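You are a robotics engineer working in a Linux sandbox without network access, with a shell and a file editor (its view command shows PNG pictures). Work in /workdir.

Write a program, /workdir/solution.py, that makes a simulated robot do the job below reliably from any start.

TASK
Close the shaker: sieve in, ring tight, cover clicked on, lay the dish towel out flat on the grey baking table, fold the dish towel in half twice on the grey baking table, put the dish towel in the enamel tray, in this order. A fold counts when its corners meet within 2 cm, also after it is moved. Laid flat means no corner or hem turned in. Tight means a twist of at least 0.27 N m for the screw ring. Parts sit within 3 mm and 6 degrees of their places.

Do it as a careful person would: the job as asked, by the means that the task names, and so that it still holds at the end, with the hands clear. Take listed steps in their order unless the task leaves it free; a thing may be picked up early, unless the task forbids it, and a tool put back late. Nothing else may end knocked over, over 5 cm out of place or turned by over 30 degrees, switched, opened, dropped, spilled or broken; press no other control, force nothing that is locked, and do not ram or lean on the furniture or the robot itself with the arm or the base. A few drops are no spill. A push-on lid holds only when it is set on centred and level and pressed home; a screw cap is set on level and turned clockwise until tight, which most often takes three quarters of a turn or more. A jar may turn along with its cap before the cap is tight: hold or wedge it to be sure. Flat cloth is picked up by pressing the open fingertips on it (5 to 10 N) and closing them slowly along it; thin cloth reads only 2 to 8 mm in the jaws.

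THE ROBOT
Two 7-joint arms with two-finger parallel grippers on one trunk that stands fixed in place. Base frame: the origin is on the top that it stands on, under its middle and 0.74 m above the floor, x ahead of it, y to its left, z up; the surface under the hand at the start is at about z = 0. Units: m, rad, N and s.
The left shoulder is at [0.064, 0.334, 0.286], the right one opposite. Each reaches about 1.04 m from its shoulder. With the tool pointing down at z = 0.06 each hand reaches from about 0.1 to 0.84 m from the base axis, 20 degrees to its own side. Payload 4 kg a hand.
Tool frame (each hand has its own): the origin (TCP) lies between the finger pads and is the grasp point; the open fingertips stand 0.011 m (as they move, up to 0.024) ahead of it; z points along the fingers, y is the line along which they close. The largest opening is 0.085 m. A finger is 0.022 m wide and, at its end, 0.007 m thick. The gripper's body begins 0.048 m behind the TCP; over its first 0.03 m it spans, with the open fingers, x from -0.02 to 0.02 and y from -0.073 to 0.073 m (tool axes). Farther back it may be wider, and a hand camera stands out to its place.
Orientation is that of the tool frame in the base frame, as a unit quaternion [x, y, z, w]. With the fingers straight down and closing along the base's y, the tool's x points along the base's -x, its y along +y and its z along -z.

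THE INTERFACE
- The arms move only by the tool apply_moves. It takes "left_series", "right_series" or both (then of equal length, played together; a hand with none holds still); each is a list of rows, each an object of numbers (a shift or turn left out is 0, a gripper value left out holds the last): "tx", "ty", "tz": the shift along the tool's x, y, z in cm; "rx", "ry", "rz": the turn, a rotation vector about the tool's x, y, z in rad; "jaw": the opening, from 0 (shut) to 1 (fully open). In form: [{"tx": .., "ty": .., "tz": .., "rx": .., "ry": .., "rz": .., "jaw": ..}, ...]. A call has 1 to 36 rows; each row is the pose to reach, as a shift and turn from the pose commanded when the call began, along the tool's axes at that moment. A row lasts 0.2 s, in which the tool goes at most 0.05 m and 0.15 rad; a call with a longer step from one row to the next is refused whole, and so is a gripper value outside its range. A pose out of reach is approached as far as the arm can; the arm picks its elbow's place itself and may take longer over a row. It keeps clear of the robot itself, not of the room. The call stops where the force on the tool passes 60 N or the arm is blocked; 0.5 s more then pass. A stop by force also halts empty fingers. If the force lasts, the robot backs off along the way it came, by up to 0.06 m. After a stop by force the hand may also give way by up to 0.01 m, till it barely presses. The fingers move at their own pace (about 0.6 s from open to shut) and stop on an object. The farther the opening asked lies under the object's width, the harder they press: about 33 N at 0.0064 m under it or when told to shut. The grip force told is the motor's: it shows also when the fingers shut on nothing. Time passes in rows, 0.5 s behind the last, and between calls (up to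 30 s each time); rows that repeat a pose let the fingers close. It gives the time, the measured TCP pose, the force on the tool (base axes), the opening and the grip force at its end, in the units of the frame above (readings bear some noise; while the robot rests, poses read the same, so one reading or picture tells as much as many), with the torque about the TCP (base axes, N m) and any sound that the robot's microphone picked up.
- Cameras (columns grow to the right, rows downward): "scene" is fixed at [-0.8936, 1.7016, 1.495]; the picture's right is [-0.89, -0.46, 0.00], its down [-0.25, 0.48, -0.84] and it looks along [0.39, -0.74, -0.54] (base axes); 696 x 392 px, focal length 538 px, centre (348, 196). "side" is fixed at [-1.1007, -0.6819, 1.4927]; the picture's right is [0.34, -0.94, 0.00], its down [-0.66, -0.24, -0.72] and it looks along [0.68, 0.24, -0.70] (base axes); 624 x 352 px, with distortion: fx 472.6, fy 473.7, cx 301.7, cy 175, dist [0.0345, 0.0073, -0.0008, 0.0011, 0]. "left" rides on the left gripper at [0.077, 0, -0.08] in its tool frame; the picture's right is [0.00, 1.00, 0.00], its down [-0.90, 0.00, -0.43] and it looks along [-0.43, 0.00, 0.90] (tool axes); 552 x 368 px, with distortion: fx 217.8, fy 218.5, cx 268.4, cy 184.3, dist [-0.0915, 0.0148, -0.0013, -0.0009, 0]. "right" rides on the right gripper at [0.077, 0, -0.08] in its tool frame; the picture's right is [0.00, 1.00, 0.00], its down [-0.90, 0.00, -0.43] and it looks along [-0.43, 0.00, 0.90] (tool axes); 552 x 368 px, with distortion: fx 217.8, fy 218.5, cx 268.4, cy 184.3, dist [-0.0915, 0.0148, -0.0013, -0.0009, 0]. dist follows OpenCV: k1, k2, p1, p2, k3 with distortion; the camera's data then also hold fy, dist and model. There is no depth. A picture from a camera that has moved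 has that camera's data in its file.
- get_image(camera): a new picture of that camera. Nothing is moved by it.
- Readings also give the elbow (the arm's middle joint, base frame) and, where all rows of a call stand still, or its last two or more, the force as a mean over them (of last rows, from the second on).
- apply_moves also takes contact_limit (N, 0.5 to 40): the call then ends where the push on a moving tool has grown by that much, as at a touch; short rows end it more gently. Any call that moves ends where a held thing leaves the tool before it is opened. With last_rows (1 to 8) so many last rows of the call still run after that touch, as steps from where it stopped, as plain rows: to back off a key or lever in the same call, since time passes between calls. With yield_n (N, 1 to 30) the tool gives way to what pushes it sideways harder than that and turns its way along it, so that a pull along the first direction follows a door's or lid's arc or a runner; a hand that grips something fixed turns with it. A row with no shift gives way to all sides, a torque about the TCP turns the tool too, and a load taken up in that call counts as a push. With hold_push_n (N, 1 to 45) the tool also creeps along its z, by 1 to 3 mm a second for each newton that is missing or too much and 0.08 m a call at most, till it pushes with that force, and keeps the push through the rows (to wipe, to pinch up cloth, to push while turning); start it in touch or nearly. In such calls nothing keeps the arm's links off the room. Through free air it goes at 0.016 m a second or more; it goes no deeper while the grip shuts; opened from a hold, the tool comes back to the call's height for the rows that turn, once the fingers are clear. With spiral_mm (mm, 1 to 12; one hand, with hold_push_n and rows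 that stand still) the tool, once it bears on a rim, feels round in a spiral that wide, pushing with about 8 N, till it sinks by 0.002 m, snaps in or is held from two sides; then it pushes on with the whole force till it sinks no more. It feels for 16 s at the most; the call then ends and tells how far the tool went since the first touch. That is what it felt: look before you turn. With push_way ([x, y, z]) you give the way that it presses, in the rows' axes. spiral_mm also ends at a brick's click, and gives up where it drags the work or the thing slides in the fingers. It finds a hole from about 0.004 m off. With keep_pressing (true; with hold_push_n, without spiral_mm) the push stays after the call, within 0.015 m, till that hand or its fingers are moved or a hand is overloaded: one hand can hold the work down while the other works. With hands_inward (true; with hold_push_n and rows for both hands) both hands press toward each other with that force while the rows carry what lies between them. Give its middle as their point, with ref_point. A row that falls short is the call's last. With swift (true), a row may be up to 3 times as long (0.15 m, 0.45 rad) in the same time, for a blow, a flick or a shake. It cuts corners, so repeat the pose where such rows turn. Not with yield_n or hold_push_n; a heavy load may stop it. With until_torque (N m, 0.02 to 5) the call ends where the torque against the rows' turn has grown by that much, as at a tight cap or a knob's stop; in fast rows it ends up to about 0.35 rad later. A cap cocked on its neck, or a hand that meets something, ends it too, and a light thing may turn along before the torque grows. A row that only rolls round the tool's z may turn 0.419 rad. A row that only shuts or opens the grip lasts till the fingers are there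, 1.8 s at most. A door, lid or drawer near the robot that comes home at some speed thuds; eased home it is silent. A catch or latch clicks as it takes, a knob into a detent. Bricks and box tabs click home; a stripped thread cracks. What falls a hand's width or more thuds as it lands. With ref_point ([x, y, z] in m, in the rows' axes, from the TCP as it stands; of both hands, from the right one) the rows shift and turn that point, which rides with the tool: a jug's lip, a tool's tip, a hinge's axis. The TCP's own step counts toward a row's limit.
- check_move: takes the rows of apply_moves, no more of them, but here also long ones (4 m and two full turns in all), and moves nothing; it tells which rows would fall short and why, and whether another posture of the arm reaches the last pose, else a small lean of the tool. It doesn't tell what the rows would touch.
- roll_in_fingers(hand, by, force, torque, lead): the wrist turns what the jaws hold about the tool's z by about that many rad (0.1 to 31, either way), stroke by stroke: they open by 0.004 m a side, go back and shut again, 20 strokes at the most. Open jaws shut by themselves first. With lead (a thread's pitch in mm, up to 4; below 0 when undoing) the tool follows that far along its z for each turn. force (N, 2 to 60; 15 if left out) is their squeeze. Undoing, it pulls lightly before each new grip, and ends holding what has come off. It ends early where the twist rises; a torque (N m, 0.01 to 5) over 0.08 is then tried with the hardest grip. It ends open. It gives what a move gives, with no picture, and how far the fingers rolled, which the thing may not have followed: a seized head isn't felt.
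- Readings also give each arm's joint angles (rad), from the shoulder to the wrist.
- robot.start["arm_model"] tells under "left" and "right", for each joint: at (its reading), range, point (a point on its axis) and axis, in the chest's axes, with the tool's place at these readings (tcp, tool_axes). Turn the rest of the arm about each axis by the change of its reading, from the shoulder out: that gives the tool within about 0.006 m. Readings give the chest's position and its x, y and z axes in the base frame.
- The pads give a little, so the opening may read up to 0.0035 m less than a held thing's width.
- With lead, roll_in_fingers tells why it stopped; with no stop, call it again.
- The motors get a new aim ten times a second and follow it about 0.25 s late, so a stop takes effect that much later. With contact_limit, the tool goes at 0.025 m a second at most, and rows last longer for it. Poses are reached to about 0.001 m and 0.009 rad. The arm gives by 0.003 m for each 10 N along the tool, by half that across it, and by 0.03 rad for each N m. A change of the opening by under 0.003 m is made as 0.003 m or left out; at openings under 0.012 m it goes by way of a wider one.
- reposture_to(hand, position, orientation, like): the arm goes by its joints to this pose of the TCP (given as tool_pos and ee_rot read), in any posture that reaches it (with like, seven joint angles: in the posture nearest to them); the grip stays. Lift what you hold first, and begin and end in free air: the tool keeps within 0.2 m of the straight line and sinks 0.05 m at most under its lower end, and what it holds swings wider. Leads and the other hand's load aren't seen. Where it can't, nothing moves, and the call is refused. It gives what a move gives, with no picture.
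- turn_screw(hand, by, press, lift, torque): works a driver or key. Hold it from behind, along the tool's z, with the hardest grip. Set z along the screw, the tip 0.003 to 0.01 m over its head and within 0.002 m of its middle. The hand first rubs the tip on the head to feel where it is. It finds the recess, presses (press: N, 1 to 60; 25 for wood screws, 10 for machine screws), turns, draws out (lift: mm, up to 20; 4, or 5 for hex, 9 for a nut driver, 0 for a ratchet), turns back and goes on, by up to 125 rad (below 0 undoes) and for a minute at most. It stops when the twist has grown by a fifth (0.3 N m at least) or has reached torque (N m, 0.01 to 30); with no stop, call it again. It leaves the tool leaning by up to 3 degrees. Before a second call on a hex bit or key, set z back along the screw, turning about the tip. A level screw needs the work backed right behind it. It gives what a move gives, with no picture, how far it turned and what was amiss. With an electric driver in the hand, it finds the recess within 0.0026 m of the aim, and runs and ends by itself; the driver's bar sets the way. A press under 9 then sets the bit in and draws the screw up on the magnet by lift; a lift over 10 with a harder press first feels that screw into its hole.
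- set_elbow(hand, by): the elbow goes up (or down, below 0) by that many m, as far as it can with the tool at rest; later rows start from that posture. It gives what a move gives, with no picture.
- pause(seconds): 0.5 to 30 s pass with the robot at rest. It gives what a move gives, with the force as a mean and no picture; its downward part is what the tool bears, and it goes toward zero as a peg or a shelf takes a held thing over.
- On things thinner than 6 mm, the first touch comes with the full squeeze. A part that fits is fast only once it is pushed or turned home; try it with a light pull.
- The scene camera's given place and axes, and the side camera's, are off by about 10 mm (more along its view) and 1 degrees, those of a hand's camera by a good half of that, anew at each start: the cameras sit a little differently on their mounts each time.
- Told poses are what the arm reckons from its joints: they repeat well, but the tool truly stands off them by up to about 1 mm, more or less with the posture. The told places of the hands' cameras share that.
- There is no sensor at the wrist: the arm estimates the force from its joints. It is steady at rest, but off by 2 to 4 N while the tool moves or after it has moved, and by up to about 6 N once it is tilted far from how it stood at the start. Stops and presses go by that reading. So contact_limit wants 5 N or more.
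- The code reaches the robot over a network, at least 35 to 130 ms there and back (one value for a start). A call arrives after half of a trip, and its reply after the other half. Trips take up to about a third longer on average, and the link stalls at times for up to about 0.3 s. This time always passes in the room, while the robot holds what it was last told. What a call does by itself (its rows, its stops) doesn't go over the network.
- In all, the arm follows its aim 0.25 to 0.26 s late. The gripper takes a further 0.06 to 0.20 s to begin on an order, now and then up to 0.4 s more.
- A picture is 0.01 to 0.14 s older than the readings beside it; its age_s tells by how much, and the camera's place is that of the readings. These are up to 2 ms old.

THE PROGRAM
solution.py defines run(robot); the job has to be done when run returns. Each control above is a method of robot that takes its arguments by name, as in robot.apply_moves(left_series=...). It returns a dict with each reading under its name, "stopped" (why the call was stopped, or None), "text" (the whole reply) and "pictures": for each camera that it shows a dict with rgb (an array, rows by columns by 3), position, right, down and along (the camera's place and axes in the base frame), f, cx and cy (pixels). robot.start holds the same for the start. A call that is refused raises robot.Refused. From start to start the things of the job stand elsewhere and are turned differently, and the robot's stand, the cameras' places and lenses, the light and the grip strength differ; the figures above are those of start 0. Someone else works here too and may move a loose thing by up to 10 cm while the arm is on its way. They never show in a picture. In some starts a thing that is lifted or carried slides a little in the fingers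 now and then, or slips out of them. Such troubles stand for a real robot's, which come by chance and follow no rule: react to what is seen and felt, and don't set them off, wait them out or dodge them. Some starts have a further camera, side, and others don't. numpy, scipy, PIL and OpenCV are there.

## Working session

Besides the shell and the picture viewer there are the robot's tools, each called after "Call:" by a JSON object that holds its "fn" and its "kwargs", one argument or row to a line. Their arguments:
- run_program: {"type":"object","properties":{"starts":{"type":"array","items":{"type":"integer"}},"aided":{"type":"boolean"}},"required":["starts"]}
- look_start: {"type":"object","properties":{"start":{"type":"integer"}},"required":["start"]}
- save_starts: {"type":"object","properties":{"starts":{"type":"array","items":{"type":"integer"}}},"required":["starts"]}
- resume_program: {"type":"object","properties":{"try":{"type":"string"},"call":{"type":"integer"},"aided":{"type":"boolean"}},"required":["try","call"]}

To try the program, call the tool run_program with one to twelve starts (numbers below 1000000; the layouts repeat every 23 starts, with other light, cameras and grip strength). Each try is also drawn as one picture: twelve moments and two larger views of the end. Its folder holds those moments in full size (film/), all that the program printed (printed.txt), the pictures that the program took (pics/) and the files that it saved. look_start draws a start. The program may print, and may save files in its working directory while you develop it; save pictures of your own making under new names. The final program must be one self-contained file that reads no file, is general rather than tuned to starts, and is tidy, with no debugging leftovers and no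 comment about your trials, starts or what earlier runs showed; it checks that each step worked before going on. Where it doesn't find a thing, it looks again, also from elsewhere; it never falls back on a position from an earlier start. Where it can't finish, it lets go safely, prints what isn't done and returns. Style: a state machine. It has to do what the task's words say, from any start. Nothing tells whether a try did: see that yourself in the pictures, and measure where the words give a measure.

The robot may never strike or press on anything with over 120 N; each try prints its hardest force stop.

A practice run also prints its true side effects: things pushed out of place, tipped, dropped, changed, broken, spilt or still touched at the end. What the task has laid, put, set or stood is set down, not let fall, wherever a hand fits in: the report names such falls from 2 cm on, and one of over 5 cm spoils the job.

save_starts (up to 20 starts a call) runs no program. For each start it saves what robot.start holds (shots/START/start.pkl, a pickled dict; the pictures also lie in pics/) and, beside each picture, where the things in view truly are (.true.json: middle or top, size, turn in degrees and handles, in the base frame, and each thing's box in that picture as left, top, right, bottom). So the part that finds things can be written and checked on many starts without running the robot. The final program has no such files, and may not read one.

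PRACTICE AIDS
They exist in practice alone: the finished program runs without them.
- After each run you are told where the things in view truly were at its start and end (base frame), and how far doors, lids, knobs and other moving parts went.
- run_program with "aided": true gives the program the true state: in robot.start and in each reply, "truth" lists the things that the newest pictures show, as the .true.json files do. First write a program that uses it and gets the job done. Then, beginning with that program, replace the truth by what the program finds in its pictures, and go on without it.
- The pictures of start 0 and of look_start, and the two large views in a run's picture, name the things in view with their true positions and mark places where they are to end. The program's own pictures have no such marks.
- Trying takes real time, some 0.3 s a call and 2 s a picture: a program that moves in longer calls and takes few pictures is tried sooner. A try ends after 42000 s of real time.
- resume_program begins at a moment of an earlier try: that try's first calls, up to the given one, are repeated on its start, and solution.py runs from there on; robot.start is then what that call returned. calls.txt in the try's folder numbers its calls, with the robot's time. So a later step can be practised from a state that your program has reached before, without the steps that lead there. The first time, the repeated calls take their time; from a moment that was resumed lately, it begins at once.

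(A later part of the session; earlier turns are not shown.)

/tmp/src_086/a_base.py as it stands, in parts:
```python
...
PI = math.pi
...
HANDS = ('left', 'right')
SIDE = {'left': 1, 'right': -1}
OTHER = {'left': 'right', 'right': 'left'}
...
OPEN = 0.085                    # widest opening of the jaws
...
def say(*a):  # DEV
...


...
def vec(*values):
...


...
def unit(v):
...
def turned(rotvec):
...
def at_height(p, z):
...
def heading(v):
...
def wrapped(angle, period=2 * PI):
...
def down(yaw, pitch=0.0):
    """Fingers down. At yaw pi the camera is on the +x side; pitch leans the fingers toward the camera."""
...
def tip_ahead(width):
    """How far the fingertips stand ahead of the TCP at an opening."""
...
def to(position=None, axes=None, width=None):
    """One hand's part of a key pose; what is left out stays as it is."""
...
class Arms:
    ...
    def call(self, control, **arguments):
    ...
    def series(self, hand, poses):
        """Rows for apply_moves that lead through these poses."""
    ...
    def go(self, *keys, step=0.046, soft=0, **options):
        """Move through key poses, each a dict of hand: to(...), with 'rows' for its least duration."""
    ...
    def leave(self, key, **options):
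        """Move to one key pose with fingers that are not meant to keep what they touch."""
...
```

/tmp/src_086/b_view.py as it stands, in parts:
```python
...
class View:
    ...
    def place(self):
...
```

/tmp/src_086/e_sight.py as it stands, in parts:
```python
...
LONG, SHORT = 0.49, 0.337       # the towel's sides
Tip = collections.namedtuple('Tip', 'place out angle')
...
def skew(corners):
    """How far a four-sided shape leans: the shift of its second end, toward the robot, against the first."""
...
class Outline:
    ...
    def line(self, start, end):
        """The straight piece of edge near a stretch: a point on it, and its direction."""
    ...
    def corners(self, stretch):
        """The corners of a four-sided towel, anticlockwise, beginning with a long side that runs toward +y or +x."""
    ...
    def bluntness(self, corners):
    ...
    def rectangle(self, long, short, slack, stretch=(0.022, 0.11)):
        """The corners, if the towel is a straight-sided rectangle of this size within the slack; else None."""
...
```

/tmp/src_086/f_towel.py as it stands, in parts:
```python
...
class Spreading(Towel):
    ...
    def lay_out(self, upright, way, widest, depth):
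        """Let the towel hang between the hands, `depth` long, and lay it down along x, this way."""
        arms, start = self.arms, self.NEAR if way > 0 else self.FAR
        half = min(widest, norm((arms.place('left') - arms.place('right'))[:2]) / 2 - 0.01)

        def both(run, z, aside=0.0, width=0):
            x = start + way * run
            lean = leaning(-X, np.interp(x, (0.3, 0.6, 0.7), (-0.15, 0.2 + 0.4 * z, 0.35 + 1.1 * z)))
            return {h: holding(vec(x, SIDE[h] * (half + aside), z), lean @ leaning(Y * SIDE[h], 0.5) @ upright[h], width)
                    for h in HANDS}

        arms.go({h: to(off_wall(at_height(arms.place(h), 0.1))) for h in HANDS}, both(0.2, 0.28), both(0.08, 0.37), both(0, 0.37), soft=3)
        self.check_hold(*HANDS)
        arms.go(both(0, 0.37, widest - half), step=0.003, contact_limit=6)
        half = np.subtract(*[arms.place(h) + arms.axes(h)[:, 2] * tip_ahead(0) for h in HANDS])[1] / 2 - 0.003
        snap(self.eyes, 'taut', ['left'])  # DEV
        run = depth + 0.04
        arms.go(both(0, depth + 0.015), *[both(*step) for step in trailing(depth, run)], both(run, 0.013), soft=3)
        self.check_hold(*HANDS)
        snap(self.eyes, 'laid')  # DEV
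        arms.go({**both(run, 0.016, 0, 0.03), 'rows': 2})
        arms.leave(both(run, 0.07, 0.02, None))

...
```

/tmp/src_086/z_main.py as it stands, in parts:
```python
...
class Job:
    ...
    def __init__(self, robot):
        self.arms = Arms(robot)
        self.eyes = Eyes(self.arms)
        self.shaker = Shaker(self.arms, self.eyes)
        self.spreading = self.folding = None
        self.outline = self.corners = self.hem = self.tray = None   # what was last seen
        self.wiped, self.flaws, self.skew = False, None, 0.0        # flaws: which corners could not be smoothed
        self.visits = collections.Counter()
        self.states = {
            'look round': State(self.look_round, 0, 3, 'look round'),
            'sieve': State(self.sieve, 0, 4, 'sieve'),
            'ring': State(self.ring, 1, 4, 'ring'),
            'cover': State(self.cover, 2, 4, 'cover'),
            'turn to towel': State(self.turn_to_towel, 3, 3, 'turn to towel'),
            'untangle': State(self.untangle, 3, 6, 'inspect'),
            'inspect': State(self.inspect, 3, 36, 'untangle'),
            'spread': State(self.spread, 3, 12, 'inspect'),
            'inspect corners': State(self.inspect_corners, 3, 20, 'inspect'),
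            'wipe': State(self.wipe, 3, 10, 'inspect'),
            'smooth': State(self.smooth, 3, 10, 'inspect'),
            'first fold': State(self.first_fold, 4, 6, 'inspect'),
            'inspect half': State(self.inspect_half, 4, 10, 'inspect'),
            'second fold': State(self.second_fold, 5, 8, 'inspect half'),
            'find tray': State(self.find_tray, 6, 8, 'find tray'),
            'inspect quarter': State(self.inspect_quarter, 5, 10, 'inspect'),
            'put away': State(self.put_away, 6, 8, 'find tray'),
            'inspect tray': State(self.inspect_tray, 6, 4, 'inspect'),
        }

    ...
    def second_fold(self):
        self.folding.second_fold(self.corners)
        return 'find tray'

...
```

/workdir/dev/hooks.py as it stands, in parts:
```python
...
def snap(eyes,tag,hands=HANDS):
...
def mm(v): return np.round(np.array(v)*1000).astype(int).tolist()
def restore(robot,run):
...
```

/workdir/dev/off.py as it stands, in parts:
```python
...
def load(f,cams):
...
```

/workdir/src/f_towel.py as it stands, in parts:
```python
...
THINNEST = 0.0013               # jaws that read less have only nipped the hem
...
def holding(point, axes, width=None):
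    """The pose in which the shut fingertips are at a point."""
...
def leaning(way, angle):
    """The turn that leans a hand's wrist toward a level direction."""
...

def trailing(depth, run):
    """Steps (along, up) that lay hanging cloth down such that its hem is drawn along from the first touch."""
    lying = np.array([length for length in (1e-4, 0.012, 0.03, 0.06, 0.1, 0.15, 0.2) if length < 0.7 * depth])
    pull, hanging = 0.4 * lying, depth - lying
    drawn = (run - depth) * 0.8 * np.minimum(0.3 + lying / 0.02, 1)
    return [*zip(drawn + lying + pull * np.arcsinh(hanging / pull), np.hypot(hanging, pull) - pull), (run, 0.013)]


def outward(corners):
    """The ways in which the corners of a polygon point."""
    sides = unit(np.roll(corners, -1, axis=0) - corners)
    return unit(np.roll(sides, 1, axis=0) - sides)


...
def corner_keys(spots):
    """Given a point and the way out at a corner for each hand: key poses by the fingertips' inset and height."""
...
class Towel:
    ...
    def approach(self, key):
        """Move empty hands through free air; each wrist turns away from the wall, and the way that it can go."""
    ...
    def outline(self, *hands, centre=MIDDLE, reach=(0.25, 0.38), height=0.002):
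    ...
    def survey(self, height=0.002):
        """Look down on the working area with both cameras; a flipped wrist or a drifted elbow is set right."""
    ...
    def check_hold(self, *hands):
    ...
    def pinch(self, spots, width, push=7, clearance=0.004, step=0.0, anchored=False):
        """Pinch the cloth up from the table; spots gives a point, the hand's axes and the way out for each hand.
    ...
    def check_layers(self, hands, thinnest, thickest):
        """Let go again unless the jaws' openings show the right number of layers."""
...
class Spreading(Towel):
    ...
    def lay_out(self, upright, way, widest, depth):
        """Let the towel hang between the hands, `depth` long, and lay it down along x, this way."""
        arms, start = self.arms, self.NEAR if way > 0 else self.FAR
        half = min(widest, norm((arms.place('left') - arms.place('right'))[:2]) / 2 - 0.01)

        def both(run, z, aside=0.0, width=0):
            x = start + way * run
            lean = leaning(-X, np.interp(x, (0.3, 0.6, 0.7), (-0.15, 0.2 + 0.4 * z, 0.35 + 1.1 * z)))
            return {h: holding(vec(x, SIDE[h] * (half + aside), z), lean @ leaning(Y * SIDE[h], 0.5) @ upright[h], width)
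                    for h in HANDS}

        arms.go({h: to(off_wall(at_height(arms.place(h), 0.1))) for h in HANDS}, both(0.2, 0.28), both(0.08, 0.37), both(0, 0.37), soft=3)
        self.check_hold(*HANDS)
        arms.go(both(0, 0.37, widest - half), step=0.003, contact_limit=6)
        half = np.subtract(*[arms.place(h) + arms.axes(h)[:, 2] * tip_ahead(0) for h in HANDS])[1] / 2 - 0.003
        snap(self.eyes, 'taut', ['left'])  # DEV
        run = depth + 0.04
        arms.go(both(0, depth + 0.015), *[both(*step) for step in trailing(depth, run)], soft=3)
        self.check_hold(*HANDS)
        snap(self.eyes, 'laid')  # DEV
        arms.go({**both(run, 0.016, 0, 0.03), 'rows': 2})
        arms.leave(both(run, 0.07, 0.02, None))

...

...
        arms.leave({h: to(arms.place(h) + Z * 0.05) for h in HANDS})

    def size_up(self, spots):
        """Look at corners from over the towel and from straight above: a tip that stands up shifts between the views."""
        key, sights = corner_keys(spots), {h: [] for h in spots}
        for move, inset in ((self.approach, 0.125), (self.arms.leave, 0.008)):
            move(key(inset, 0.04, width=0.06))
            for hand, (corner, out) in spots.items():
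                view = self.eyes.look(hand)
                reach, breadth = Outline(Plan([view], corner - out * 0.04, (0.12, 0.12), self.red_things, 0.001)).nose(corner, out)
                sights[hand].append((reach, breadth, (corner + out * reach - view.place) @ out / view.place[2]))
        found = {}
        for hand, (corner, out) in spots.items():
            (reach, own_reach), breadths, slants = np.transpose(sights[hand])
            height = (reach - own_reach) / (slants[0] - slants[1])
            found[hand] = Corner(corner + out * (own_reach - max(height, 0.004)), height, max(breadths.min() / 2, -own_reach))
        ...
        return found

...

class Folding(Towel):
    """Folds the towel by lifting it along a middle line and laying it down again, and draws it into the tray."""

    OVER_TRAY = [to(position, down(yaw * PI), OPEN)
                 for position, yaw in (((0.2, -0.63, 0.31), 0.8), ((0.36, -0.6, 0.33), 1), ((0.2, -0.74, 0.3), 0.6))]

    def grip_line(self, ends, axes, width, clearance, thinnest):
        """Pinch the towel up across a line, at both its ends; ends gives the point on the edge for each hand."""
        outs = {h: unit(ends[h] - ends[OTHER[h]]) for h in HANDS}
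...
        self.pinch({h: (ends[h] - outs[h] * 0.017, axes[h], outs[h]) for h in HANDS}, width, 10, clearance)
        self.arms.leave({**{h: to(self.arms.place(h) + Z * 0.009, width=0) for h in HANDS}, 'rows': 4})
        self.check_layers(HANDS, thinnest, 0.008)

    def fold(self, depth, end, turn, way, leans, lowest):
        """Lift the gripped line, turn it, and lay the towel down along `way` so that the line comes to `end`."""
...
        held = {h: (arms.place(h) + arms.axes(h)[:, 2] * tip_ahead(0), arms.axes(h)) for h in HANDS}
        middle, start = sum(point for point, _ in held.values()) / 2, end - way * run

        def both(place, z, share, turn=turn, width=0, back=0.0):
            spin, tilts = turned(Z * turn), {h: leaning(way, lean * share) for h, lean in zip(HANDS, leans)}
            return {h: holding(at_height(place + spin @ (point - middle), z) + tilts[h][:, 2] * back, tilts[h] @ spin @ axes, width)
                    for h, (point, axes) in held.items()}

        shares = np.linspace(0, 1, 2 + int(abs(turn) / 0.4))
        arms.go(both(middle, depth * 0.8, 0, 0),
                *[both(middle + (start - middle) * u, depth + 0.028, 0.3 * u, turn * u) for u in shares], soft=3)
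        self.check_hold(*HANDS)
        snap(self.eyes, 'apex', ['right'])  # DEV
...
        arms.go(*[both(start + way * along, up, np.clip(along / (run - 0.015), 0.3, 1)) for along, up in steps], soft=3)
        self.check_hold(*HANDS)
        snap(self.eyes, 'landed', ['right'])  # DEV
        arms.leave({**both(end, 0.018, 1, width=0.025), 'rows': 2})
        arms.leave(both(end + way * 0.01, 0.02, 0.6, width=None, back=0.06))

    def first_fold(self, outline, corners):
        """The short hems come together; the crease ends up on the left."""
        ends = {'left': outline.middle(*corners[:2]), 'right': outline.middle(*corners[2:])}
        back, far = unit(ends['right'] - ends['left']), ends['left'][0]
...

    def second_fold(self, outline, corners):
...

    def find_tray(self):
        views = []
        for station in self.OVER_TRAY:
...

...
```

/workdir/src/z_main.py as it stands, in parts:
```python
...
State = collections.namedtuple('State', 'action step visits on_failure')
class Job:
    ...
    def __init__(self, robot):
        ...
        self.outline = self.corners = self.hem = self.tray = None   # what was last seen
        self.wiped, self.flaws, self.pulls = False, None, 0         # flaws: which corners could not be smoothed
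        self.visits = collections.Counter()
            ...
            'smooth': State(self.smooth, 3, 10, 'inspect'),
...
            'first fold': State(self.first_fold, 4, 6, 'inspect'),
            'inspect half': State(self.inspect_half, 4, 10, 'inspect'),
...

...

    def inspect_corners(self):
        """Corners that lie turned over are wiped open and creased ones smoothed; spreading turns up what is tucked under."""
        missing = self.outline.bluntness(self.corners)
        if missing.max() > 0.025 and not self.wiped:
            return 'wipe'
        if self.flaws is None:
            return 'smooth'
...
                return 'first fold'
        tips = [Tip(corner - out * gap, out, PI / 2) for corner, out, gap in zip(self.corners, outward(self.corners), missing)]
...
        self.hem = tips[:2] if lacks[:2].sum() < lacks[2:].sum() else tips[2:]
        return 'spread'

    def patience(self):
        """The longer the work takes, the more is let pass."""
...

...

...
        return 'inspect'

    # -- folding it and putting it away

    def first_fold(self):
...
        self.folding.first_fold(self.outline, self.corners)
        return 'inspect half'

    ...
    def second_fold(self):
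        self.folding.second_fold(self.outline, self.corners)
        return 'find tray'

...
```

```bash
cd /workdir/runs; cat 087*/log.txt | cut -c1-220 | grep -v " pic "
```

```text
1 apply t=472.6(6) l [0.4897, 0.1811, 0.2808] F[-0.5, 0.2, 0.6] w0.0851 g0 r [0.4902, -0.1791, 0.2802] F[-1.5, 0.5, 0.3] w0.0851 g0
GAPS survey (688 -239 1) (671 234 22) (338 245 1) (359 -235 12) 01:473 32:480 03:329 12:333 02:597 13:563 0.99
RECT [[684, -243], [681, 244], [337, 238], [352, -241]] sides [487, 345, 480, 332] bulge 6 skew 6 blunt [6, 10, 4, 9]
4 apply t=477.5(15) l [0.5997, 0.2067, 0.0749] F[-0.7, -0.7, 1.6] w0.0000 g28 r [0.3799, -0.2009, 0.0735] F[-1.1, 0.2, 0.7] w0.0000 g28
5 apply t=478.5(3) l [0.6455, 0.2086, 0.0762] F[-0.5, -1.6, 2.2] w0.0000 g29 r [0.3805, -0.1992, 0.0737] F[-1.3, -0.4, 0.5] w0.0000 g29
6 apply t=479.5(5) l [0.6462, 0.2075, 0.029] F[-2.4, 0.1, 2.8] w0.0000 g28 r [0.3804, -0.1996, 0.0274] F[-1.8, -0.2, 0.5] w0.0000 g28
7 apply t=482.3(31) l [0.6565, 0.2113, 0.0267] F[-2.6, -2.0, 10.5] w0.0000 g28 r [0.3782, -0.2046, 0.025] F[-1.7, 2.2, 11.6] w0.0000 g28
GAPS pulled (691 -239 1) (679 238 22) (344 246 1) (357 -240 12) 01:477 32:486 03:334 12:335 02:596 13:576 1.0
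10 apply t=483.5(8) l [0.6549, 0.2121, 0.0716] F[-0.9, -0.1, 2.2] w0.0000 g29 r [0.3754, -0.206, 0.0707] F[-0.9, 0.8, -0.3] w0.0000 g28
11 apply t=484.5(3) l [0.6009, 0.2126, 0.0717] F[0.5, -0.1, 2.6] w0.0000 g28
12 apply t=488.9(9) l [0.4909, 0.1803, 0.28] F[-1.0, 1.0, 0.8] w0.0851 g0 r [0.4907, -0.1816, 0.2796] F[-1.4, -0.3, -0.5] w0.0848 g0
GAPS survey (691 -239 1) (678 236 22) (344 247 1) (359 -238 12) 01:475 32:485 03:332 12:334 02:597 13:571 0.99
RECT [[685, -244], [688, 247], [343, 240], [349, -242]] sides [490, 345, 482, 336] bulge 6 skew -1 blunt [6, 10, 3, 9]
15 apply t=493.8(12) l [0.3719, 0.198, 0.0739] F[0.0, -0.3, 1.2] w0.0000 g28 r [0.6, -0.2075, 0.0768] F[-1.2, 0.3, 1.5] w0.0000 g28
16 apply t=494.9(2) l [0.3717, 0.1996, 0.0744] F[0.3, -0.7, 0.8] w0.0000 g28 r [0.6493, -0.2083, 0.0752] F[-1.5, 0.4, 0.3] w0.0000 g28
17 apply t=495.9(4) l [0.3726, 0.1999, 0.0275] F[-1.5, -0.5, 0.2] w0.0000 g28 r [0.6505, -0.2091, 0.0293] F[-0.7, 0.4, 1.1] w0.0000 g28
18 apply t=498.7(40) l [0.3693, 0.2062, 0.0251] F[2.1, -4.8, 19.6] w0.0000 g28 r [0.6687, -0.207, 0.027] F[-5.4, 2.7, 21.5] w0.0000 g28
GAPS pulled (705 -238 1) (676 238 22) (341 252 1) (371 -233 12) 01:477 32:486 03:334 12:335 02:610 13:561 0.98
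21 apply t=500.0(13) l [0.3652, 0.2089, 0.0664] F[0.1, 0.1, 0.1] w0.0000 g28 r [0.6666, -0.2103, 0.0621] F[-0.9, 1.5, 0.1] w0.0000 g28
22 apply t=501.0(3) r [0.5993, -0.2106, 0.0618] F[-0.1, 1.2, 0.7] w0.0000 g28
23 apply t=505.6(14) l [0.4916, 0.1794, 0.2802] F[-0.2, 0.8, 1.5] w0.0848 g0 r [0.4909, -0.1788, 0.2801] F[-0.3, -0.5, -1.0] w0.0851 g0
GAPS survey (702 -239 1) (673 238 22) (341 246 1) (371 -230 12) 01:478 32:477 03:331 12:332 02:604 13:557 0.97
RECT [[700, -239], [681, 248], [342, 240], [364, -234]] sides [487, 340, 474, 336] bulge 5 skew 19 blunt [6, 10, 2, 8]
hem [0.368, -0.227, 0.0] [0.343, 0.238, 0.0] len 0.466 straight 0.98 bare 1.00 blunt 0.36 -> 0.97
hem [0.695, -0.237, 0.0] [0.682, 0.234, 0.0] len 0.471 straight 0.97 bare 1.00 blunt 0.39 -> 0.97
```

```bash
cd /workdir; cp -r src /tmp/src_086; python3 - <<'EOF'
import re
s=open('src/f_towel.py').read()
old=open('/tmp/src_078/f_towel.py').read()
# trailing as before
a=s.index('def trailing('); b=s.index('def outward(')
s=s[:a]+'''def trailing(depth, run):
    """Steps (along, up) that lay hanging cloth down such that its hem is drawn along from the first touch."""
    lying = np.array([length for length in (1e-4, 0.012, 0.03, 0.06, 0.1, 0.15, 0.2) if length < 0.7 * depth])
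    pull, hanging = 0.4 * lying, depth - lying
    drawn = (run - depth) * 0.8 * np.minimum(0.3 + lying / 0.02, 1)
    return [*zip(drawn + lying + pull * np.arcsinh(hanging / pull), np.hypot(hanging, pull) - pull), (run, 0.013)]


'''+s[b:]
s=s.replace("*[both(*step) for step in trailing(depth, run)], both(run, 0.013), soft=3)","*[both(*step) for step in trailing(depth, run)], soft=3)")
s=s.replace('''    def size_up(self, spots):''','''    def square_up(self, corners):
        """Take the skew out of the weave: press on the ends of the shorter diagonal and draw them apart."""
        arms, (left, right) = self.arms, corners[[1, 3] if skew(corners) > 0 else [2, 0]]
        key = corner_keys({'left': (left, unit(left - right)), 'right': (right, unit(right - left))})
        pulls = np.clip(np.arange(-3, 8) / 5, 0, 1) * (0.0055 + 0.28 * abs(skew(corners)))
        self.approach(key(0.05, 0.05, width=0))
        arms.leave(key(0.05, 0.003))
        arms.call('apply_moves', hold_push_n=14, **{h + '_series': arms.series(h, [key(0.05 - pull, 0.003)[h] for pull in pulls]) for h in HANDS})
        arms.leave({h: to(arms.place(h) + Z * 0.05) for h in HANDS})

    def size_up(self, spots):''')
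a=s.index('class Folding('); b=s.index('    def find_tray(')
s=s[:a]+'''class Folding(Towel):
    """Folds the towel by lifting it along a middle line and laying it down again, and draws it into the tray."""

    OVER_TRAY = [to(position, down(yaw * PI), OPEN)
                 for position, yaw in (((0.2, -0.63, 0.31), 0.8), ((0.36, -0.6, 0.33), 1), ((0.2, -0.74, 0.3), 0.6))]

    def grip_line(self, ends, axes, width, clearance, thinnest):
        """Pinch the towel up across a line, at both its ends; ends gives the point on the edge for each hand."""
        outs = {h: unit(ends[h] - ends[OTHER[h]]) for h in HANDS}
        say('LINE', mm(ends['left']), mm(ends['right']))  # DEV
        self.pinch({h: (ends[h] - outs[h] * 0.017, axes[h], outs[h]) for h in HANDS}, width, 10, clearance)
        self.arms.leave({**{h: to(self.arms.place(h) + Z * 0.009, width=0) for h in HANDS}, 'rows': 4})
        self.check_layers(HANDS, thinnest, 0.008)

    def fold(self, depth, end, turn, way, leans, lowest):
        """Lift the gripped line, turn it, and lay the towel down along `way` so that the line comes to `end`."""
        arms, run = self.arms, depth + 0.1
        held = {h: (arms.place(h) + arms.axes(h)[:, 2] * tip_ahead(0), arms.axes(h)) for h in HANDS}
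        middle, start = sum(point for point, _ in held.values()) / 2, end - way * run

        def both(place, z, share, turn=turn, width=0, back=0.0):
            spin, tilts = turned(Z * turn), {h: leaning(way, lean * share) for h, lean in zip(HANDS, leans)}
            return {h: holding(at_height(place + spin @ (point - middle), z) + tilts[h][:, 2] * back, tilts[h] @ spin @ axes, width)
                    for h, (point, axes) in held.items()}

        shares = np.linspace(0, 1, 2 + int(abs(turn) / 0.4))
        arms.go(both(middle, depth * 0.8, 0, 0),
                *[both(middle + (start - middle) * u, depth + 0.028, 0.3 * u, turn * u) for u in shares], soft=3)
        self.check_hold(*HANDS)
        snap(self.eyes, 'apex', ['right'])  # DEV
        steps = trailing(depth, run - 0.015) + [(run, lowest)]
        arms.go(*[both(start + way * along, up, np.clip(along / (run - 0.015), 0.3, 1)) for along, up in steps], soft=3)
        self.check_hold(*HANDS)
        snap(self.eyes, 'landed', ['right'])  # DEV
        arms.leave({**both(end, 0.018, 1, width=0.025), 'rows': 2})
        arms.leave(both(end + way * 0.01, 0.02, 0.6, width=None, back=0.06))

    def first_fold(self, outline, corners):
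        """The short hems come together; the crease ends up on the left."""
        ends = {'left': outline.middle(*corners[:2]), 'right': outline.middle(*corners[2:])}
        back, far = unit(ends['right'] - ends['left']), ends['left'][0]
        off_the_wall = {'left': np.interp(far, (0.65, 0.7), (0.25, 0.6)), 'right': np.interp(far, (0.65, 0.7), (0, 0.55))}
        self.grip_line(ends, {h: leaning(back, off_the_wall[h]) @ down(heading(back)) for h in HANDS}, 0.046, 0.003, THINNEST)
        self.fold(LONG / 2 - 0.012, vec(0.46, 0.13, 0), -heading(-back), Y, (0.6, 0.6), 0.013)

    def second_fold(self, outline, corners):
        """The long hems come together; the new crease ends up on the right."""
        ends = dict(zip(HANDS, sorted((outline.middle(*corners[:2]), outline.middle(*corners[2:])), key=lambda end: -end[1])))
        ends = {h: ends[h] + X * 0.002 for h in HANDS}
        yaw, way = heading(ends['left'] - ends['right']), unit(vec(0.1, -1, 0))
        self.grip_line(ends, dict.fromkeys(HANDS, down(yaw)), getattr(self, 'opening', 0.073), 0.006, 0.0028)
        self.fold(SHORT / 2 - 0.015, vec(0.44, -0.06, 0), wrapped(heading(way) - PI / 2 - yaw), way, (0.7, 0.9), 0.009)

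'''+s[b:]
open('src/f_towel.py','w').write(s)

m=open('src/z_main.py').read()
m=m.replace("self.folding.second_fold(self.corners)","self.folding.second_fold(self.outline, self.corners)")
a=m.index('    def inspect_corners('); b=m.index('    def patience(')
m=m[:a]+'''    def inspect_corners(self):
        """Corners that lie turned over are wiped open and creased ones smoothed; spreading turns up what is tucked under."""
        missing = self.outline.bluntness(self.corners)
        if missing.max() > 0.025 and not self.wiped:
            return 'wipe'
        if self.flaws is None:
            return 'smooth'
        if not self.flaws.any():
            if abs(skew(self.corners)) > 0.002 + 0.0005 * self.pulls:
                return 'square up'
            if self.outline.rectangle(LONG, SHORT, 0.017) is not None:
                return 'first fold'
        tips = [Tip(corner - out * gap, out, PI / 2) for corner, out, gap in zip(self.corners, outward(self.corners), missing)]
        lacks = missing + self.flaws
        self.hem = tips[:2] if lacks[:2].sum() < lacks[2:].sum() else tips[2:]
        return 'spread'

'''+m[b:]
m=m.replace("self.wiped, self.flaws, self.skew = False, None, 0.0        # flaws","self.wiped, self.flaws, self.pulls = False, None, 0         # flaws")
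m=m.replace('''            'first fold': State(''','''            'square up': State(self.square_up, 3, 20, 'inspect'),
            'first fold': State(''')
m=m.replace('''    # -- folding it and putting it away

    def first_fold(self):
''','''    def square_up(self):
        self.pulls += 1
        self.spreading.square_up(self.corners)
        return 'inspect'

    # -- folding it and putting it away

    def first_fold(self):
        self.pulls = 0
''')
open('src/z_main.py','w').write(m)
EOF
cat > dev/t.py <<'EOF'
def run(robot):
    job=restore(robot,'068_start4')
    job.until=720; job.stop=('find tray','spread','untangle')
    job.run('inspect')
    job.folding.survey(0.008)
EOF
python3 dev/build.py dev/t.py
```

```text
(no output)
```

Call:
{"fn": "resume_program", "kwargs": {
  "try": "068_start4",
  "call": 256,
  "aided": true
}}

```text
start 4: the program ran to its end; ended at 603 s after 80 calls; force stops 0; side effects: none; picture: runs/088_start4/film.png
truly, at the start (base frame, m): sieve top middle [0.263, 0.23, 0.018], turned -85.0 degrees; screw ring middle [0.047, 0.229, 0.02], turned -90.0 degrees; dust cover middle [0.08, 0.115, 0.019], turned -90.0 degrees; dish towel middle [0.194, -0.237, 0.025], its own corners [[0.267, -0.345, 0.001], [0.157, -0.23, 0.001], [0.082, -0.209, 0.013], [0.257, -0.311, 0.041]], 16% lying open; grey baking table top [0.33, -0.23, 0.0], turned 90.0 degrees; towel tray top [0.133, -0.55, 0.004], turned -100.0 degrees; enamel tray middle [0.133, -0.55, 0.014], turned -100.0 degrees
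truly, at the end (base frame, m): screw ring middle [0.15, 0.126, 0.094], turned 96.0 degrees; dust cover middle [0.15, 0.126, 0.109], turned -70.0 degrees; dish towel middle [0.433, 0.005, 0.005], its own corners [[0.54, 0.091, 0.007], [0.538, 0.093, 0.002], [0.527, 0.125, 0.003], [0.552, 0.078, 0.001]], 28% lying open; grey baking table top [0.33, -0.23, 0.0], turned 90.0 degrees; towel tray top [0.133, -0.55, 0.004], turned -100.0 degrees; shaker can middle [0.15, 0.126, 0.055], turned -52.0 degrees; small drying board middle [0.135, 0.16, 0.006], turned -90.0 degrees
truly, parts that move: pink mailer lid turns from 90 (shut) to 0 (open) degrees: -0 at the start, -0 to -0 on the way, -0 at the end; pink mailer right lid wing turns from 90 (shut) to 0 (open) degrees: 0 at the start, 0 to 0 on the way, 0 at the end; pink mailer back wall turns from 90 (shut) to 0 (open) degrees: -0 at the start, -0 to -0 on the way, -0 at the end; pink mailer left outer wall turns from 90 (shut) to 0 (open) degrees: 0 at the start, 0 to 0 on the way, 0 at the end; pink mailer right outer wall turns from 90 (shut) to 0 (open) degrees: -0 at the start, -0 to -0 on the way, -0 at the end; pink mailer front wall turns from 90 (shut) to 0 (open) degrees: 0 at the start, 0 to 0 on the way, 0 at the end; pink mailer right wall top turns from 90 (shut) to 0 (open) degrees: 0 at the start, 0 to 0 on the way, 0 at the end; pink mailer right front ear turns from 90 (shut) to 0 (open) degrees: -0 at the start, -0 to -0 on the way, -0 at the end
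```

```bash
cd /workdir/runs; grep -E "^(GAPS|STATE|FAILED|RECT|CORNER|LINE)" 088*/log.txt | cut -c1-170; grep -A3 "GAPS shut" 088*/log.txt | grep apply | cut -c1-170 | tail -4
```

```text
STATE inspect call 0 t 470.3
GAPS survey (688 -239 1) (671 234 22) (338 245 1) (359 -235 12) 01:473 32:480 03:329 12:333 02:597 13:563 0.99
RECT [[684, -242], [681, 244], [336, 239], [352, -241]] sides [487, 344, 480, 332] bulge 6 skew 6 blunt [6, 10, 4, 9]
STATE inspect corners call 3 t 472.5
STATE smooth call 3 t 472.5
CORNER left [681, 244] reach [1, -10] breadth [6, 28] height 14 true ('c1', 'd', 14, 'z', 22)
CORNER right [684, -242] reach [-4, -4] breadth [9, 8] height 0 true ('c0', 'd', 0, 'z', 1)
CORNER left [681, 244] reach [-7, -5] breadth [2, 11] height -3 true ('c1', 'd', 2, 'z', 8)
CORNER left [336, 239] reach [2, 2] breadth [10, 11] height 0 true ('c2', 'd', -3, 'z', 1)
CORNER right [352, -241] reach [0, -7] breadth [11, 28] height 7 true ('c3', 'd', 9, 'z', 12)
CORNER right [352, -241] reach [-1, 0] breadth [11, 10] height -1 true ('c3', 'd', -1, 'z', 1)
STATE inspect call 35 t 515.1
GAPS survey (688 -239 1) (677 245 8) (338 245 1) (352 -243 1) 01:484 32:488 03:336 12:339 02:597 13:586 0.99
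RECT [[684, -243], [681, 243], [336, 239], [353, -239]] sides [486, 345, 478, 331] bulge 6 skew 9 blunt [6, 3, 4, 3]
STATE inspect corners call 38 t 517.5
STATE square up call 38 t 517.5
STATE inspect call 43 t 528.7
GAPS survey (691 -241 1) (686 246 8) (346 247 1) (352 -245 1) 01:487 32:492 03:339 12:340 02:597 13:593 0.99
RECT [[686, -245], [690, 245], [344, 241], [351, -242]] sides [490, 346, 483, 335] bulge 7 skew 1 blunt [6, 3, 4, 4]
STATE inspect corners call 48 t 537.8
RECT [[687, -239], [688, 247], [343, 242], [352, -245]] sides [486, 345, 487, 335] bulge 5 skew -4 blunt [3, 4, 5, 4]
STATE first fold call 48 t 537.8
LINE [688, 0, 0] [347, -1, 0]
GAPS shut (698 -222 1) (691 226 8) (350 229 1) (356 -221 1) 01:448 32:450 03:342 12:341 02:569 13:558 0.92
GAPS apex (622 -214 28) (615 -178 31) (277 -195 31) (289 -220 35) 01:36 32:28 03:333 12:338 02:345 13:328 0.06
GAPS landed (624 -101 5) (622 -100 1) (278 -97 1) (285 -98 3) 01:4 32:7 03:339 12:344 02:346 13:337 0.51
STATE inspect half call 61 t 563.8
GAPS survey (624 -102 5) (622 -100 1) (278 -97 1) (285 -98 3) 01:4 32:7 03:339 12:344 02:346 13:337 0.52
RECT [[277, -98], [619, -102], [623, 138], [284, 143]] sides [342, 240, 340, 241] bulge 5 skew 4 blunt [5, 3, 2, 2]
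STATE second fold call 64 t 567.4
LINE [456, 139, 0] [450, -101, 0]
GAPS shut (594 -99 5) (591 -99 1) (309 -100 1) (320 -102 3) 01:5 32:11 03:274 12:282 02:285 13:271 0.41
GAPS apex (529 217 44) (526 197 42) (525 192 5) (538 178 48) 01:20 32:47 03:40 12:37 02:46 13:23 0.06
GAPS landed (540 91 7) (538 93 2) (527 125 2) (552 78 1) 01:5 32:53 03:18 12:33 02:36 13:20 0.27
STATE find tray call 77 t 598.8
GAPS survey (540 91 7) (538 93 2) (527 125 3) (552 78 1) 01:5 32:53 03:18 12:33 02:36 13:20 0.28
55 apply t=554.5(31) l [0.6659, 0.0001, 0.0282] F[-1.6, 0.0, 1.5] w0.0024 g31 r [0.3675, -0.0002, 0.0316] F[1.0, -1.0, -0.5] w0.0019 g33
56 apply t=557.8(41) l [0.598, -0.2, 0.2805] F[-0.3, -0.7, 1.3] w0.0024 g31 r [0.3007, -0.1997, 0.2828] F[1.2, 0.0, 0.2] w0.0019 g33
71 apply t=587.5(32) l [0.4555, 0.1219, 0.0307] F[0.5, 0.0, -0.3] w0.0035 g35 r [0.4498, -0.0831, 0.0301] F[-1.3, 0.8, -0.6] w0.0077 g14
72 apply t=592.7(103) l [0.3136, 0.1774, 0.2046] F[1.9, -2.0, -0.7] w0.0032 g35 r [0.5187, 0.1957, 0.2035] F[-2.2, 1.0, -0.1] w0.0072 g13
```

```bash
cd /workdir/runs; grep -E "^(6[5-9]|7[0-9]) apply" 088*/log.txt | cut -c1-170; ls 088*/ | grep -E "p0(6[4-9]|7)" | tr '\n' ' '; python3 - <<'EOF'
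import pickle,glob
last=None
for f in sorted(glob.glob('088_start4/p*.pkl')):
    d=pickle.load(open(f,'rb'))
    t=[t for t in d['truth'] or [] if t['name'] in('shaker can','dust cover','screw ring')]
    if t and t[0]['centre'][:2]!=last: print(f,t[0]['name'],t[0]['centre']); last=t[0]['centre'][:2]
EOF
for r in 077 078 060 058; do echo $r; grep -B4 "GAPS shut" $r*/log.txt | grep apply | cut -c1-170 | tail -2; done
```

```text
65 apply t=571.3(10) l [0.4732, 0.1515, 0.28] F[-0.2, 1.2, 1.2] w0.0733 g0
66 apply t=574.8(9) l [0.4565, 0.1214, 0.0799] F[0.3, 1.2, 1.8] w0.0733 g0 r [0.4498, -0.0834, 0.0799] F[-0.6, 0.9, 1.2] w0.0733 g0
67 apply t=576.5(13) l [0.4548, 0.1221, 0.0219] F[1.0, 0.0, 1.9] w0.0733 g0 r [0.4502, -0.0838, 0.0206] F[-0.2, -0.1, 0.2] w0.0733 g0
68 apply t=585.5(144) l [0.4562, 0.1204, 0.0262] F[-0.3, -1.1, 9.7] w0.0061 g5 r [0.452, -0.0823, 0.0268] F[-0.3, 0.9, 10.1] w0.0080 g15
71 apply t=587.5(32) l [0.4555, 0.1219, 0.0307] F[0.5, 0.0, -0.3] w0.0035 g35 r [0.4498, -0.0831, 0.0301] F[-1.3, 0.8, -0.6] w0.0077 g14
72 apply t=592.7(103) l [0.3136, 0.1774, 0.2046] F[1.9, -2.0, -0.7] w0.0032 g35 r [0.5187, 0.1957, 0.2035] F[-2.2, 1.0, -0.1] w0.0072 g13
74 apply t=596.0(64) l [0.3401, -0.086, 0.0287] F[0.4, 0.6, 0.5] w0.0032 g35 r [0.5442, -0.0686, 0.0232] F[-2.3, 5.7, 1.3] w0.0067 g12
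76 apply t=597.2(16) l [0.3395, -0.0854, 0.0357] F[1.0, 0.5, -2.0] w0.0256 g0 r [0.5444, -0.0683, 0.0332] F[-2.8, 4.4, 0.2] w0.0248 g0
77 apply t=598.8(21) l [0.3428, -0.1138, 0.0973] F[1.2, 0.1, -0.8] w0.0256 g0 r [0.5474, -0.1036, 0.0921] F[-2.2, 3.2, 0.3] w0.0248 g0
78 apply t=602.4(9) l [0.4904, 0.1795, 0.2801] F[-0.5, -0.8, -0.1] w0.0851 g0 r [0.4906, -0.1799, 0.2794] F[-0.5, 0.5, 0.2] w0.0851 g0
p064map.png p064r.pkl p064r.png p069l.pkl p069lshut.png p070r.pkl p070rshut.png p073r.pkl p073rapex.png p075r.pkl p075rlanded.png p079l.pkl p079l.png 088_start4/p002l.pkl screw ring [0.196, 0.125, 0.094]
088_start4/p059r.pkl screw ring [0.15, 0.126, 0.094]
077
23 apply t=510.6(3) l [0.4526, 0.1197, 0.021] F[-1.5, 1.2, -0.2] w0.0688 g0 r [0.4492, -0.0847, 0.0214] F[-1.7, 0.0, 0.5] w0.0691 g0
24 apply t=519.4(114) l [0.4521, 0.1195, 0.026] F[-2.1, -0.7, 10.9] w0.0040 g14 r [0.4496, -0.0823, 0.0268] F[-2.2, 1.5, 10.0] w0.0120 g34
078
36 apply t=530.5(2) l [0.4543, 0.1172, 0.0187] F[1.1, -0.5, -0.6] w0.0784 g0 r [0.4515, -0.0856, 0.0194] F[-1.8, 0.8, 0.7] w0.0784 g0
37 apply t=535.5(36) l [0.4571, 0.1168, 0.026] F[1.0, -0.6, 10.4] w0.0035 g36 r [0.4546, -0.0825, 0.0266] F[0.3, 1.1, 9.6] w0.0035 g36
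060
58 apply t=527.1(2) r [0.3356, -0.0636, 0.0234] F[0.7, -0.1, 1.1] w0.0651 g0
59 apply t=530.1(21) r [0.3351, -0.0649, 0.0257] F[0.6, 1.3, 7.7] w0.0037 g41
058
88 apply t=468.2(4) l [0.4529, 0.2557, 0.0183] F[0.2, -1.8, 2.3] w0.0799 g0 r [0.4503, 0.0459, 0.0181] F[0.4, -0.2, 0.1] w0.0799 g0
89 apply t=472.5(54) l [0.4516, 0.2557, 0.0258] F[-1.1, -3.4, 10.7] w0.0052 g28 r [0.4509, 0.0488, 0.0267] F[0.6, 0.3, 9.4] w0.0044 g42
```

```bash
cd /workdir; python3 dev/mont.py v/m.png 2 1.25 runs/088_start4/p069lshut.png runs/088_start4/p070rshut.png runs/088_start4/p073rapex.png runs/088_start4/p075rlanded.png 2>&1 | tail -1
```

```text
(no output)
```

View /workdir/v/m.png

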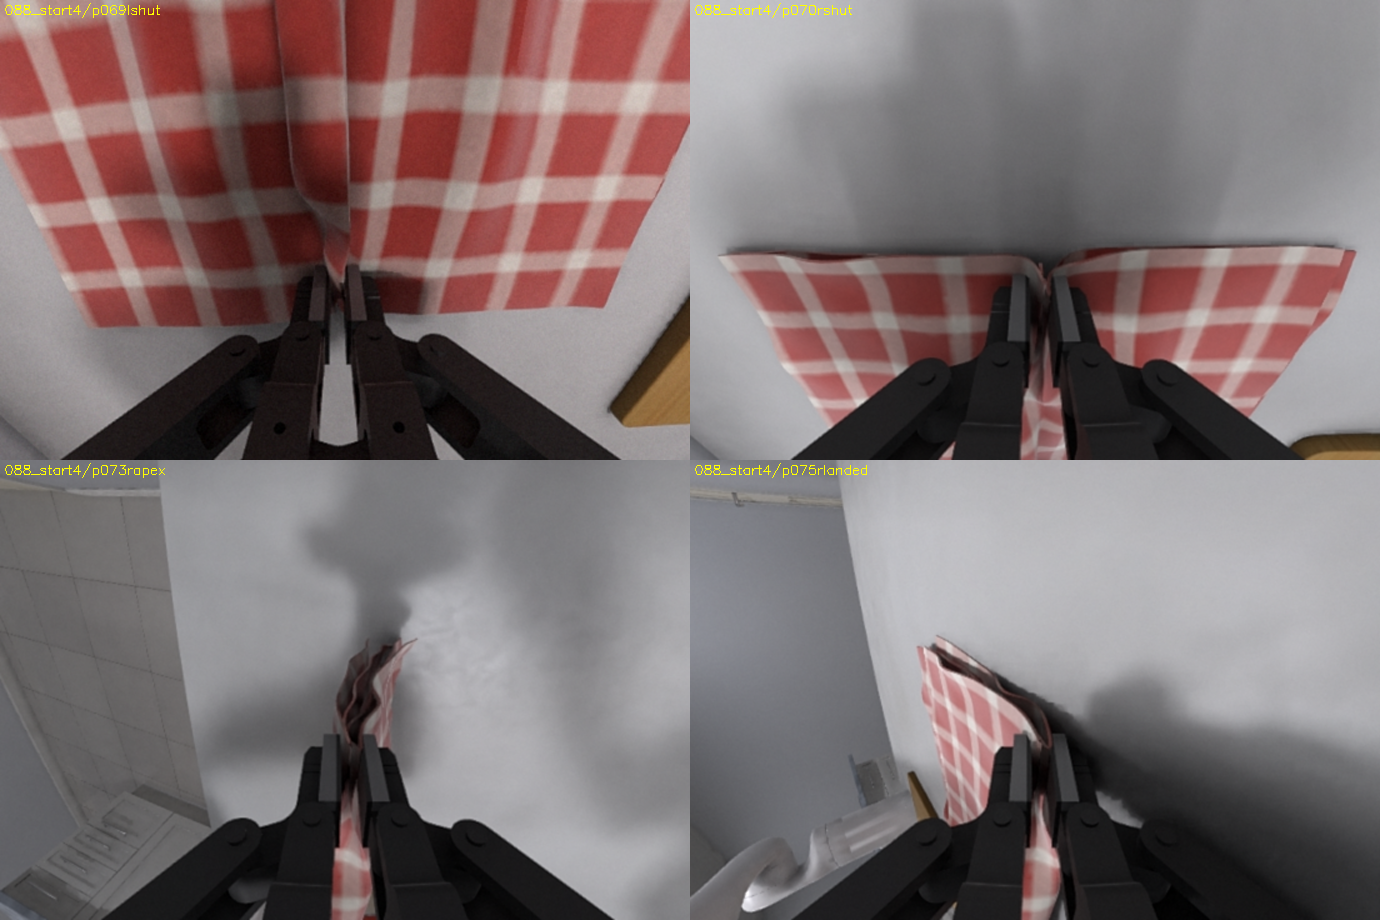

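```bash
cd /workdir/runs; grep -A6 -E "^(68|71) apply" 088*/log.txt | cut -c1-260; grep -E "^(4[89]|5[0-9]|6[01]) " 088*/log.txt | grep -v pic | cut -c1-170; for r in 060 064 065 066; do grep -E "w0.0(6[5-9]|7[0-9])" -A1 $r*/log.txt | grep -E "apply.* l .* r " | cut -c1-170 | tail -2; done
```

```text
68 apply t=585.5(144) l [0.4562, 0.1204, 0.0262] F[-0.3, -1.1, 9.7] w0.0061 g5 r [0.452, -0.0823, 0.0268] F[-0.3, 0.9, 10.1] w0.0080 g15
GAPS shut (594 -99 5) (591 -99 1) (309 -100 1) (320 -102 3) 01:5 32:11 03:274 12:282 02:285 13:271 0.41
71 apply t=587.5(32) l [0.4555, 0.1219, 0.0307] F[0.5, 0.0, -0.3] w0.0035 g35 r [0.4498, -0.0831, 0.0301] F[-1.3, 0.8, -0.6] w0.0077 g14
72 apply t=592.7(103) l [0.3136, 0.1774, 0.2046] F[1.9, -2.0, -0.7] w0.0032 g35 r [0.5187, 0.1957, 0.2035] F[-2.2, 1.0, -0.1] w0.0072 g13
GAPS apex (529 217 44) (526 197 42) (525 192 5) (538 178 48) 01:20 32:47 03:40 12:37 02:46 13:23 0.06
74 apply t=596.0(64) l [0.3401, -0.086, 0.0287] F[0.4, 0.6, 0.5] w0.0032 g35 r [0.5442, -0.0686, 0.0232] F[-2.3, 5.7, 1.3] w0.0067 g12
GAPS landed (540 91 7) (538 93 2) (527 125 2) (552 78 1) 01:5 32:53 03:18 12:33 02:36 13:20 0.27
76 apply t=597.2(16) l [0.3395, -0.0854, 0.0357] F[1.0, 0.5, -2.0] w0.0256 g0 r [0.5444, -0.0683, 0.0332] F[-2.8, 4.4, 0.2] w0.0248 g0
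77 apply t=598.8(21) l [0.3428, -0.1138, 0.0973] F[1.2, 0.1, -0.8] w0.0256 g0 r [0.5474, -0.1036, 0.0921] F[-2.2, 3.2, 0.3] w0.0248 g0
49 apply t=542.0(9) l [0.6001, -0.0003, 0.0862] F[-0.2, -0.6, 1.2] w0.0464 g0 r [0.3665, -0.0006, 0.0852] F[-0.3, -0.4, 1.7] w0.0464 g0
50 apply t=543.0(2) l [0.6615, -0.0001, 0.0863] F[0.8, 0.7, 1.8] w0.0464 g0 r [0.3662, -0.0012, 0.086] F[-0.5, -0.5, 0.9] w0.0464 g0
51 apply t=544.1(4) l [0.6614, 0.0003, 0.0252] F[0.7, -1.0, 1.8] w0.0464 g0 r [0.365, -0.0007, 0.0254] F[-0.3, 0.1, -0.2] w0.0464 g0
52 apply t=551.9(95) l [0.6678, -0.002, 0.0264] F[-1.9, -1.3, 10.4] w0.0077 g6 r [0.3692, 0.0001, 0.027] F[0.5, -2.3, 10.1] w0.0029 g34
55 apply t=554.5(31) l [0.6659, 0.0001, 0.0282] F[-1.6, 0.0, 1.5] w0.0024 g31 r [0.3675, -0.0002, 0.0316] F[1.0, -1.0, -0.5] w0.0019 g33
56 apply t=557.8(41) l [0.598, -0.2, 0.2805] F[-0.3, -0.7, 1.3] w0.0024 g31 r [0.3007, -0.1997, 0.2828] F[1.2, 0.0, 0.2] w0.0019 g33
58 apply t=561.5(54) l [0.599, 0.142, 0.0307] F[-0.5, -1.8, 3.1] w0.0024 g31 r [0.2998, 0.1417, 0.0301] F[1.7, -1.9, -1.7] w0.0024 g33
60 apply t=562.6(14) l [0.5985, 0.1409, 0.0353] F[0.1, 0.3, 2.9] w0.0253 g0 r [0.3008, 0.1422, 0.0356] F[1.1, -1.4, -0.9] w0.0253 g0
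61 apply t=563.8(11) l [0.5977, 0.1692, 0.0959] F[0.5, -0.2, 1.5] w0.0253 g0 r [0.2991, 0.1691, 0.0975] F[-0.2, -0.7, 0.0] w0.0253 g0
41 apply t=497.2(2) l [0.4483, 0.1265, 0.0213] F[0.1, -2.0, -1.0] w0.0692 g0 r [0.4447, -0.0848, 0.021] F[1.2, 1.9, -0.3] w0.0688 g0
42 apply t=501.1(23) l [0.4491, 0.1254, 0.0256] F[-1.2, -4.9, 9.9] w0.0041 g25 r [0.4457, -0.082, 0.0267] F[0.5, 1.8, 9.4] w0.0044 g25
53 apply t=493.1(2) l [0.454, 0.1277, 0.0219] F[0.7, -1.9, 2.4] w0.0692 g0 r [0.4511, -0.0824, 0.0214] F[1.8, 0.5, -0.1] w0.0688 g0
54 apply t=496.8(31) l [0.4556, 0.1269, 0.0258] F[1.5, -1.9, 10.3] w0.0041 g29 r [0.4514, -0.0805, 0.0269] F[1.5, 1.7, 8.4] w0.0044 g25
```

```bash
cd /workdir; python3 - <<'EOF'
import pickle,glob
for r in ('075_start4','078_start4','080_start4','081_start4','087_start4','068_start4','068_start8','068_start9'):
    last=None; out=[]
    for f in sorted(glob.glob('runs/%s/p*.pkl'%r)):
        d=pickle.load(open(f,'rb'))
        t=[t for t in d['truth'] or [] if t['name']=='shaker can']
        if t and t[0]['centre'][:2]!=last: out.append((f[-9:-4],t[0]['centre'][:2])); last=t[0]['centre'][:2]
    print(r,out[-4:])
s=open('src/f_towel.py').read()
s=s.replace('''    def fold(self, depth''','''    def centred(self, ends, axes, width):
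        """The ends of the half towel's middle line, set right by a look at its two long edges from close by."""
        along = unit(ends['left'] - ends['right'])
        across, found = np.cross(Z, along), {}
        self.approach({h: to(ends[h] - along * SIDE[h] * 0.017 + Z * 0.09, axes, width) for h in HANDS})
        for hand, end in ends.items():
            outline, inside = self.outline(hand, centre=end, reach=(0.22, 0.14), height=0.003), -along * SIDE[hand]
            edges = [outline.line(*[end + across * side + inside * far for far in (0.018, 0.07)])[0] for side in (-SHORT / 2, SHORT / 2)]
            found[hand] = end + across * ((np.mean(edges, axis=0) - end) @ across)
            say('CENTRED', hand, mm(end), mm(found[hand]), mm(edges))  # DEV
        return found

    def fold(self, depth''')
s=s.replace('''        ends = {h: ends[h] + X * 0.002 for h in HANDS}
''','')
s=s.replace('''        self.grip_line(ends, dict.fromkeys(HANDS, down(yaw)), getattr(self, 'opening', 0.073), 0.006, 0.0028)''','''        ends = self.centred(ends, down(yaw), 0.082)
        if hasattr(self, 'aim'): ends = self.aim(ends)  # DEV
        self.grip_line(ends, dict.fromkeys(HANDS, down(yaw)), 0.082, 0.006, 0.0028)''')
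s=s.replace("for h in HANDS}, 0.046, 0.003, THINNEST)","for h in HANDS}, 0.051, 0.003, THINNEST)")
open('src/f_towel.py','w').write(s)
EOF
cat > dev/t.py <<'EOF'
def run(robot):
    job=restore(robot,'068_start4')
    job.until=720; job.stop=('find tray','spread','untangle','inspect')
    job.run('inspect half')
    job.folding.survey(0.008)
EOF
python3 dev/build.py dev/t.py
```

```text
075_start4 [('p002l', [0.196, 0.125])]
078_start4 [('p002l', [0.196, 0.125]), ('p028r', [0.195, 0.125])]
080_start4 [('p002l', [0.196, 0.125]), ('p037l', [0.195, 0.125]), ('p068l', [0.194, 0.125])]
081_start4 [('p002l', [0.196, 0.125])]
087_start4 [('p002l', [0.196, 0.125])]
068_start4 [('p089l', [0.195, 0.125]), ('p102r', [0.196, 0.125]), ('p110r', [0.197, 0.124]), ('p118r', [0.196, 0.125])]
068_start8 [('p002l', [0.195, 0.125]), ('p091l', [0.196, 0.125])]
068_start9 [('p002l', [0.195, 0.125]), ('p079r', [0.194, 0.126]), ('p093l', [0.195, 0.126])]
```

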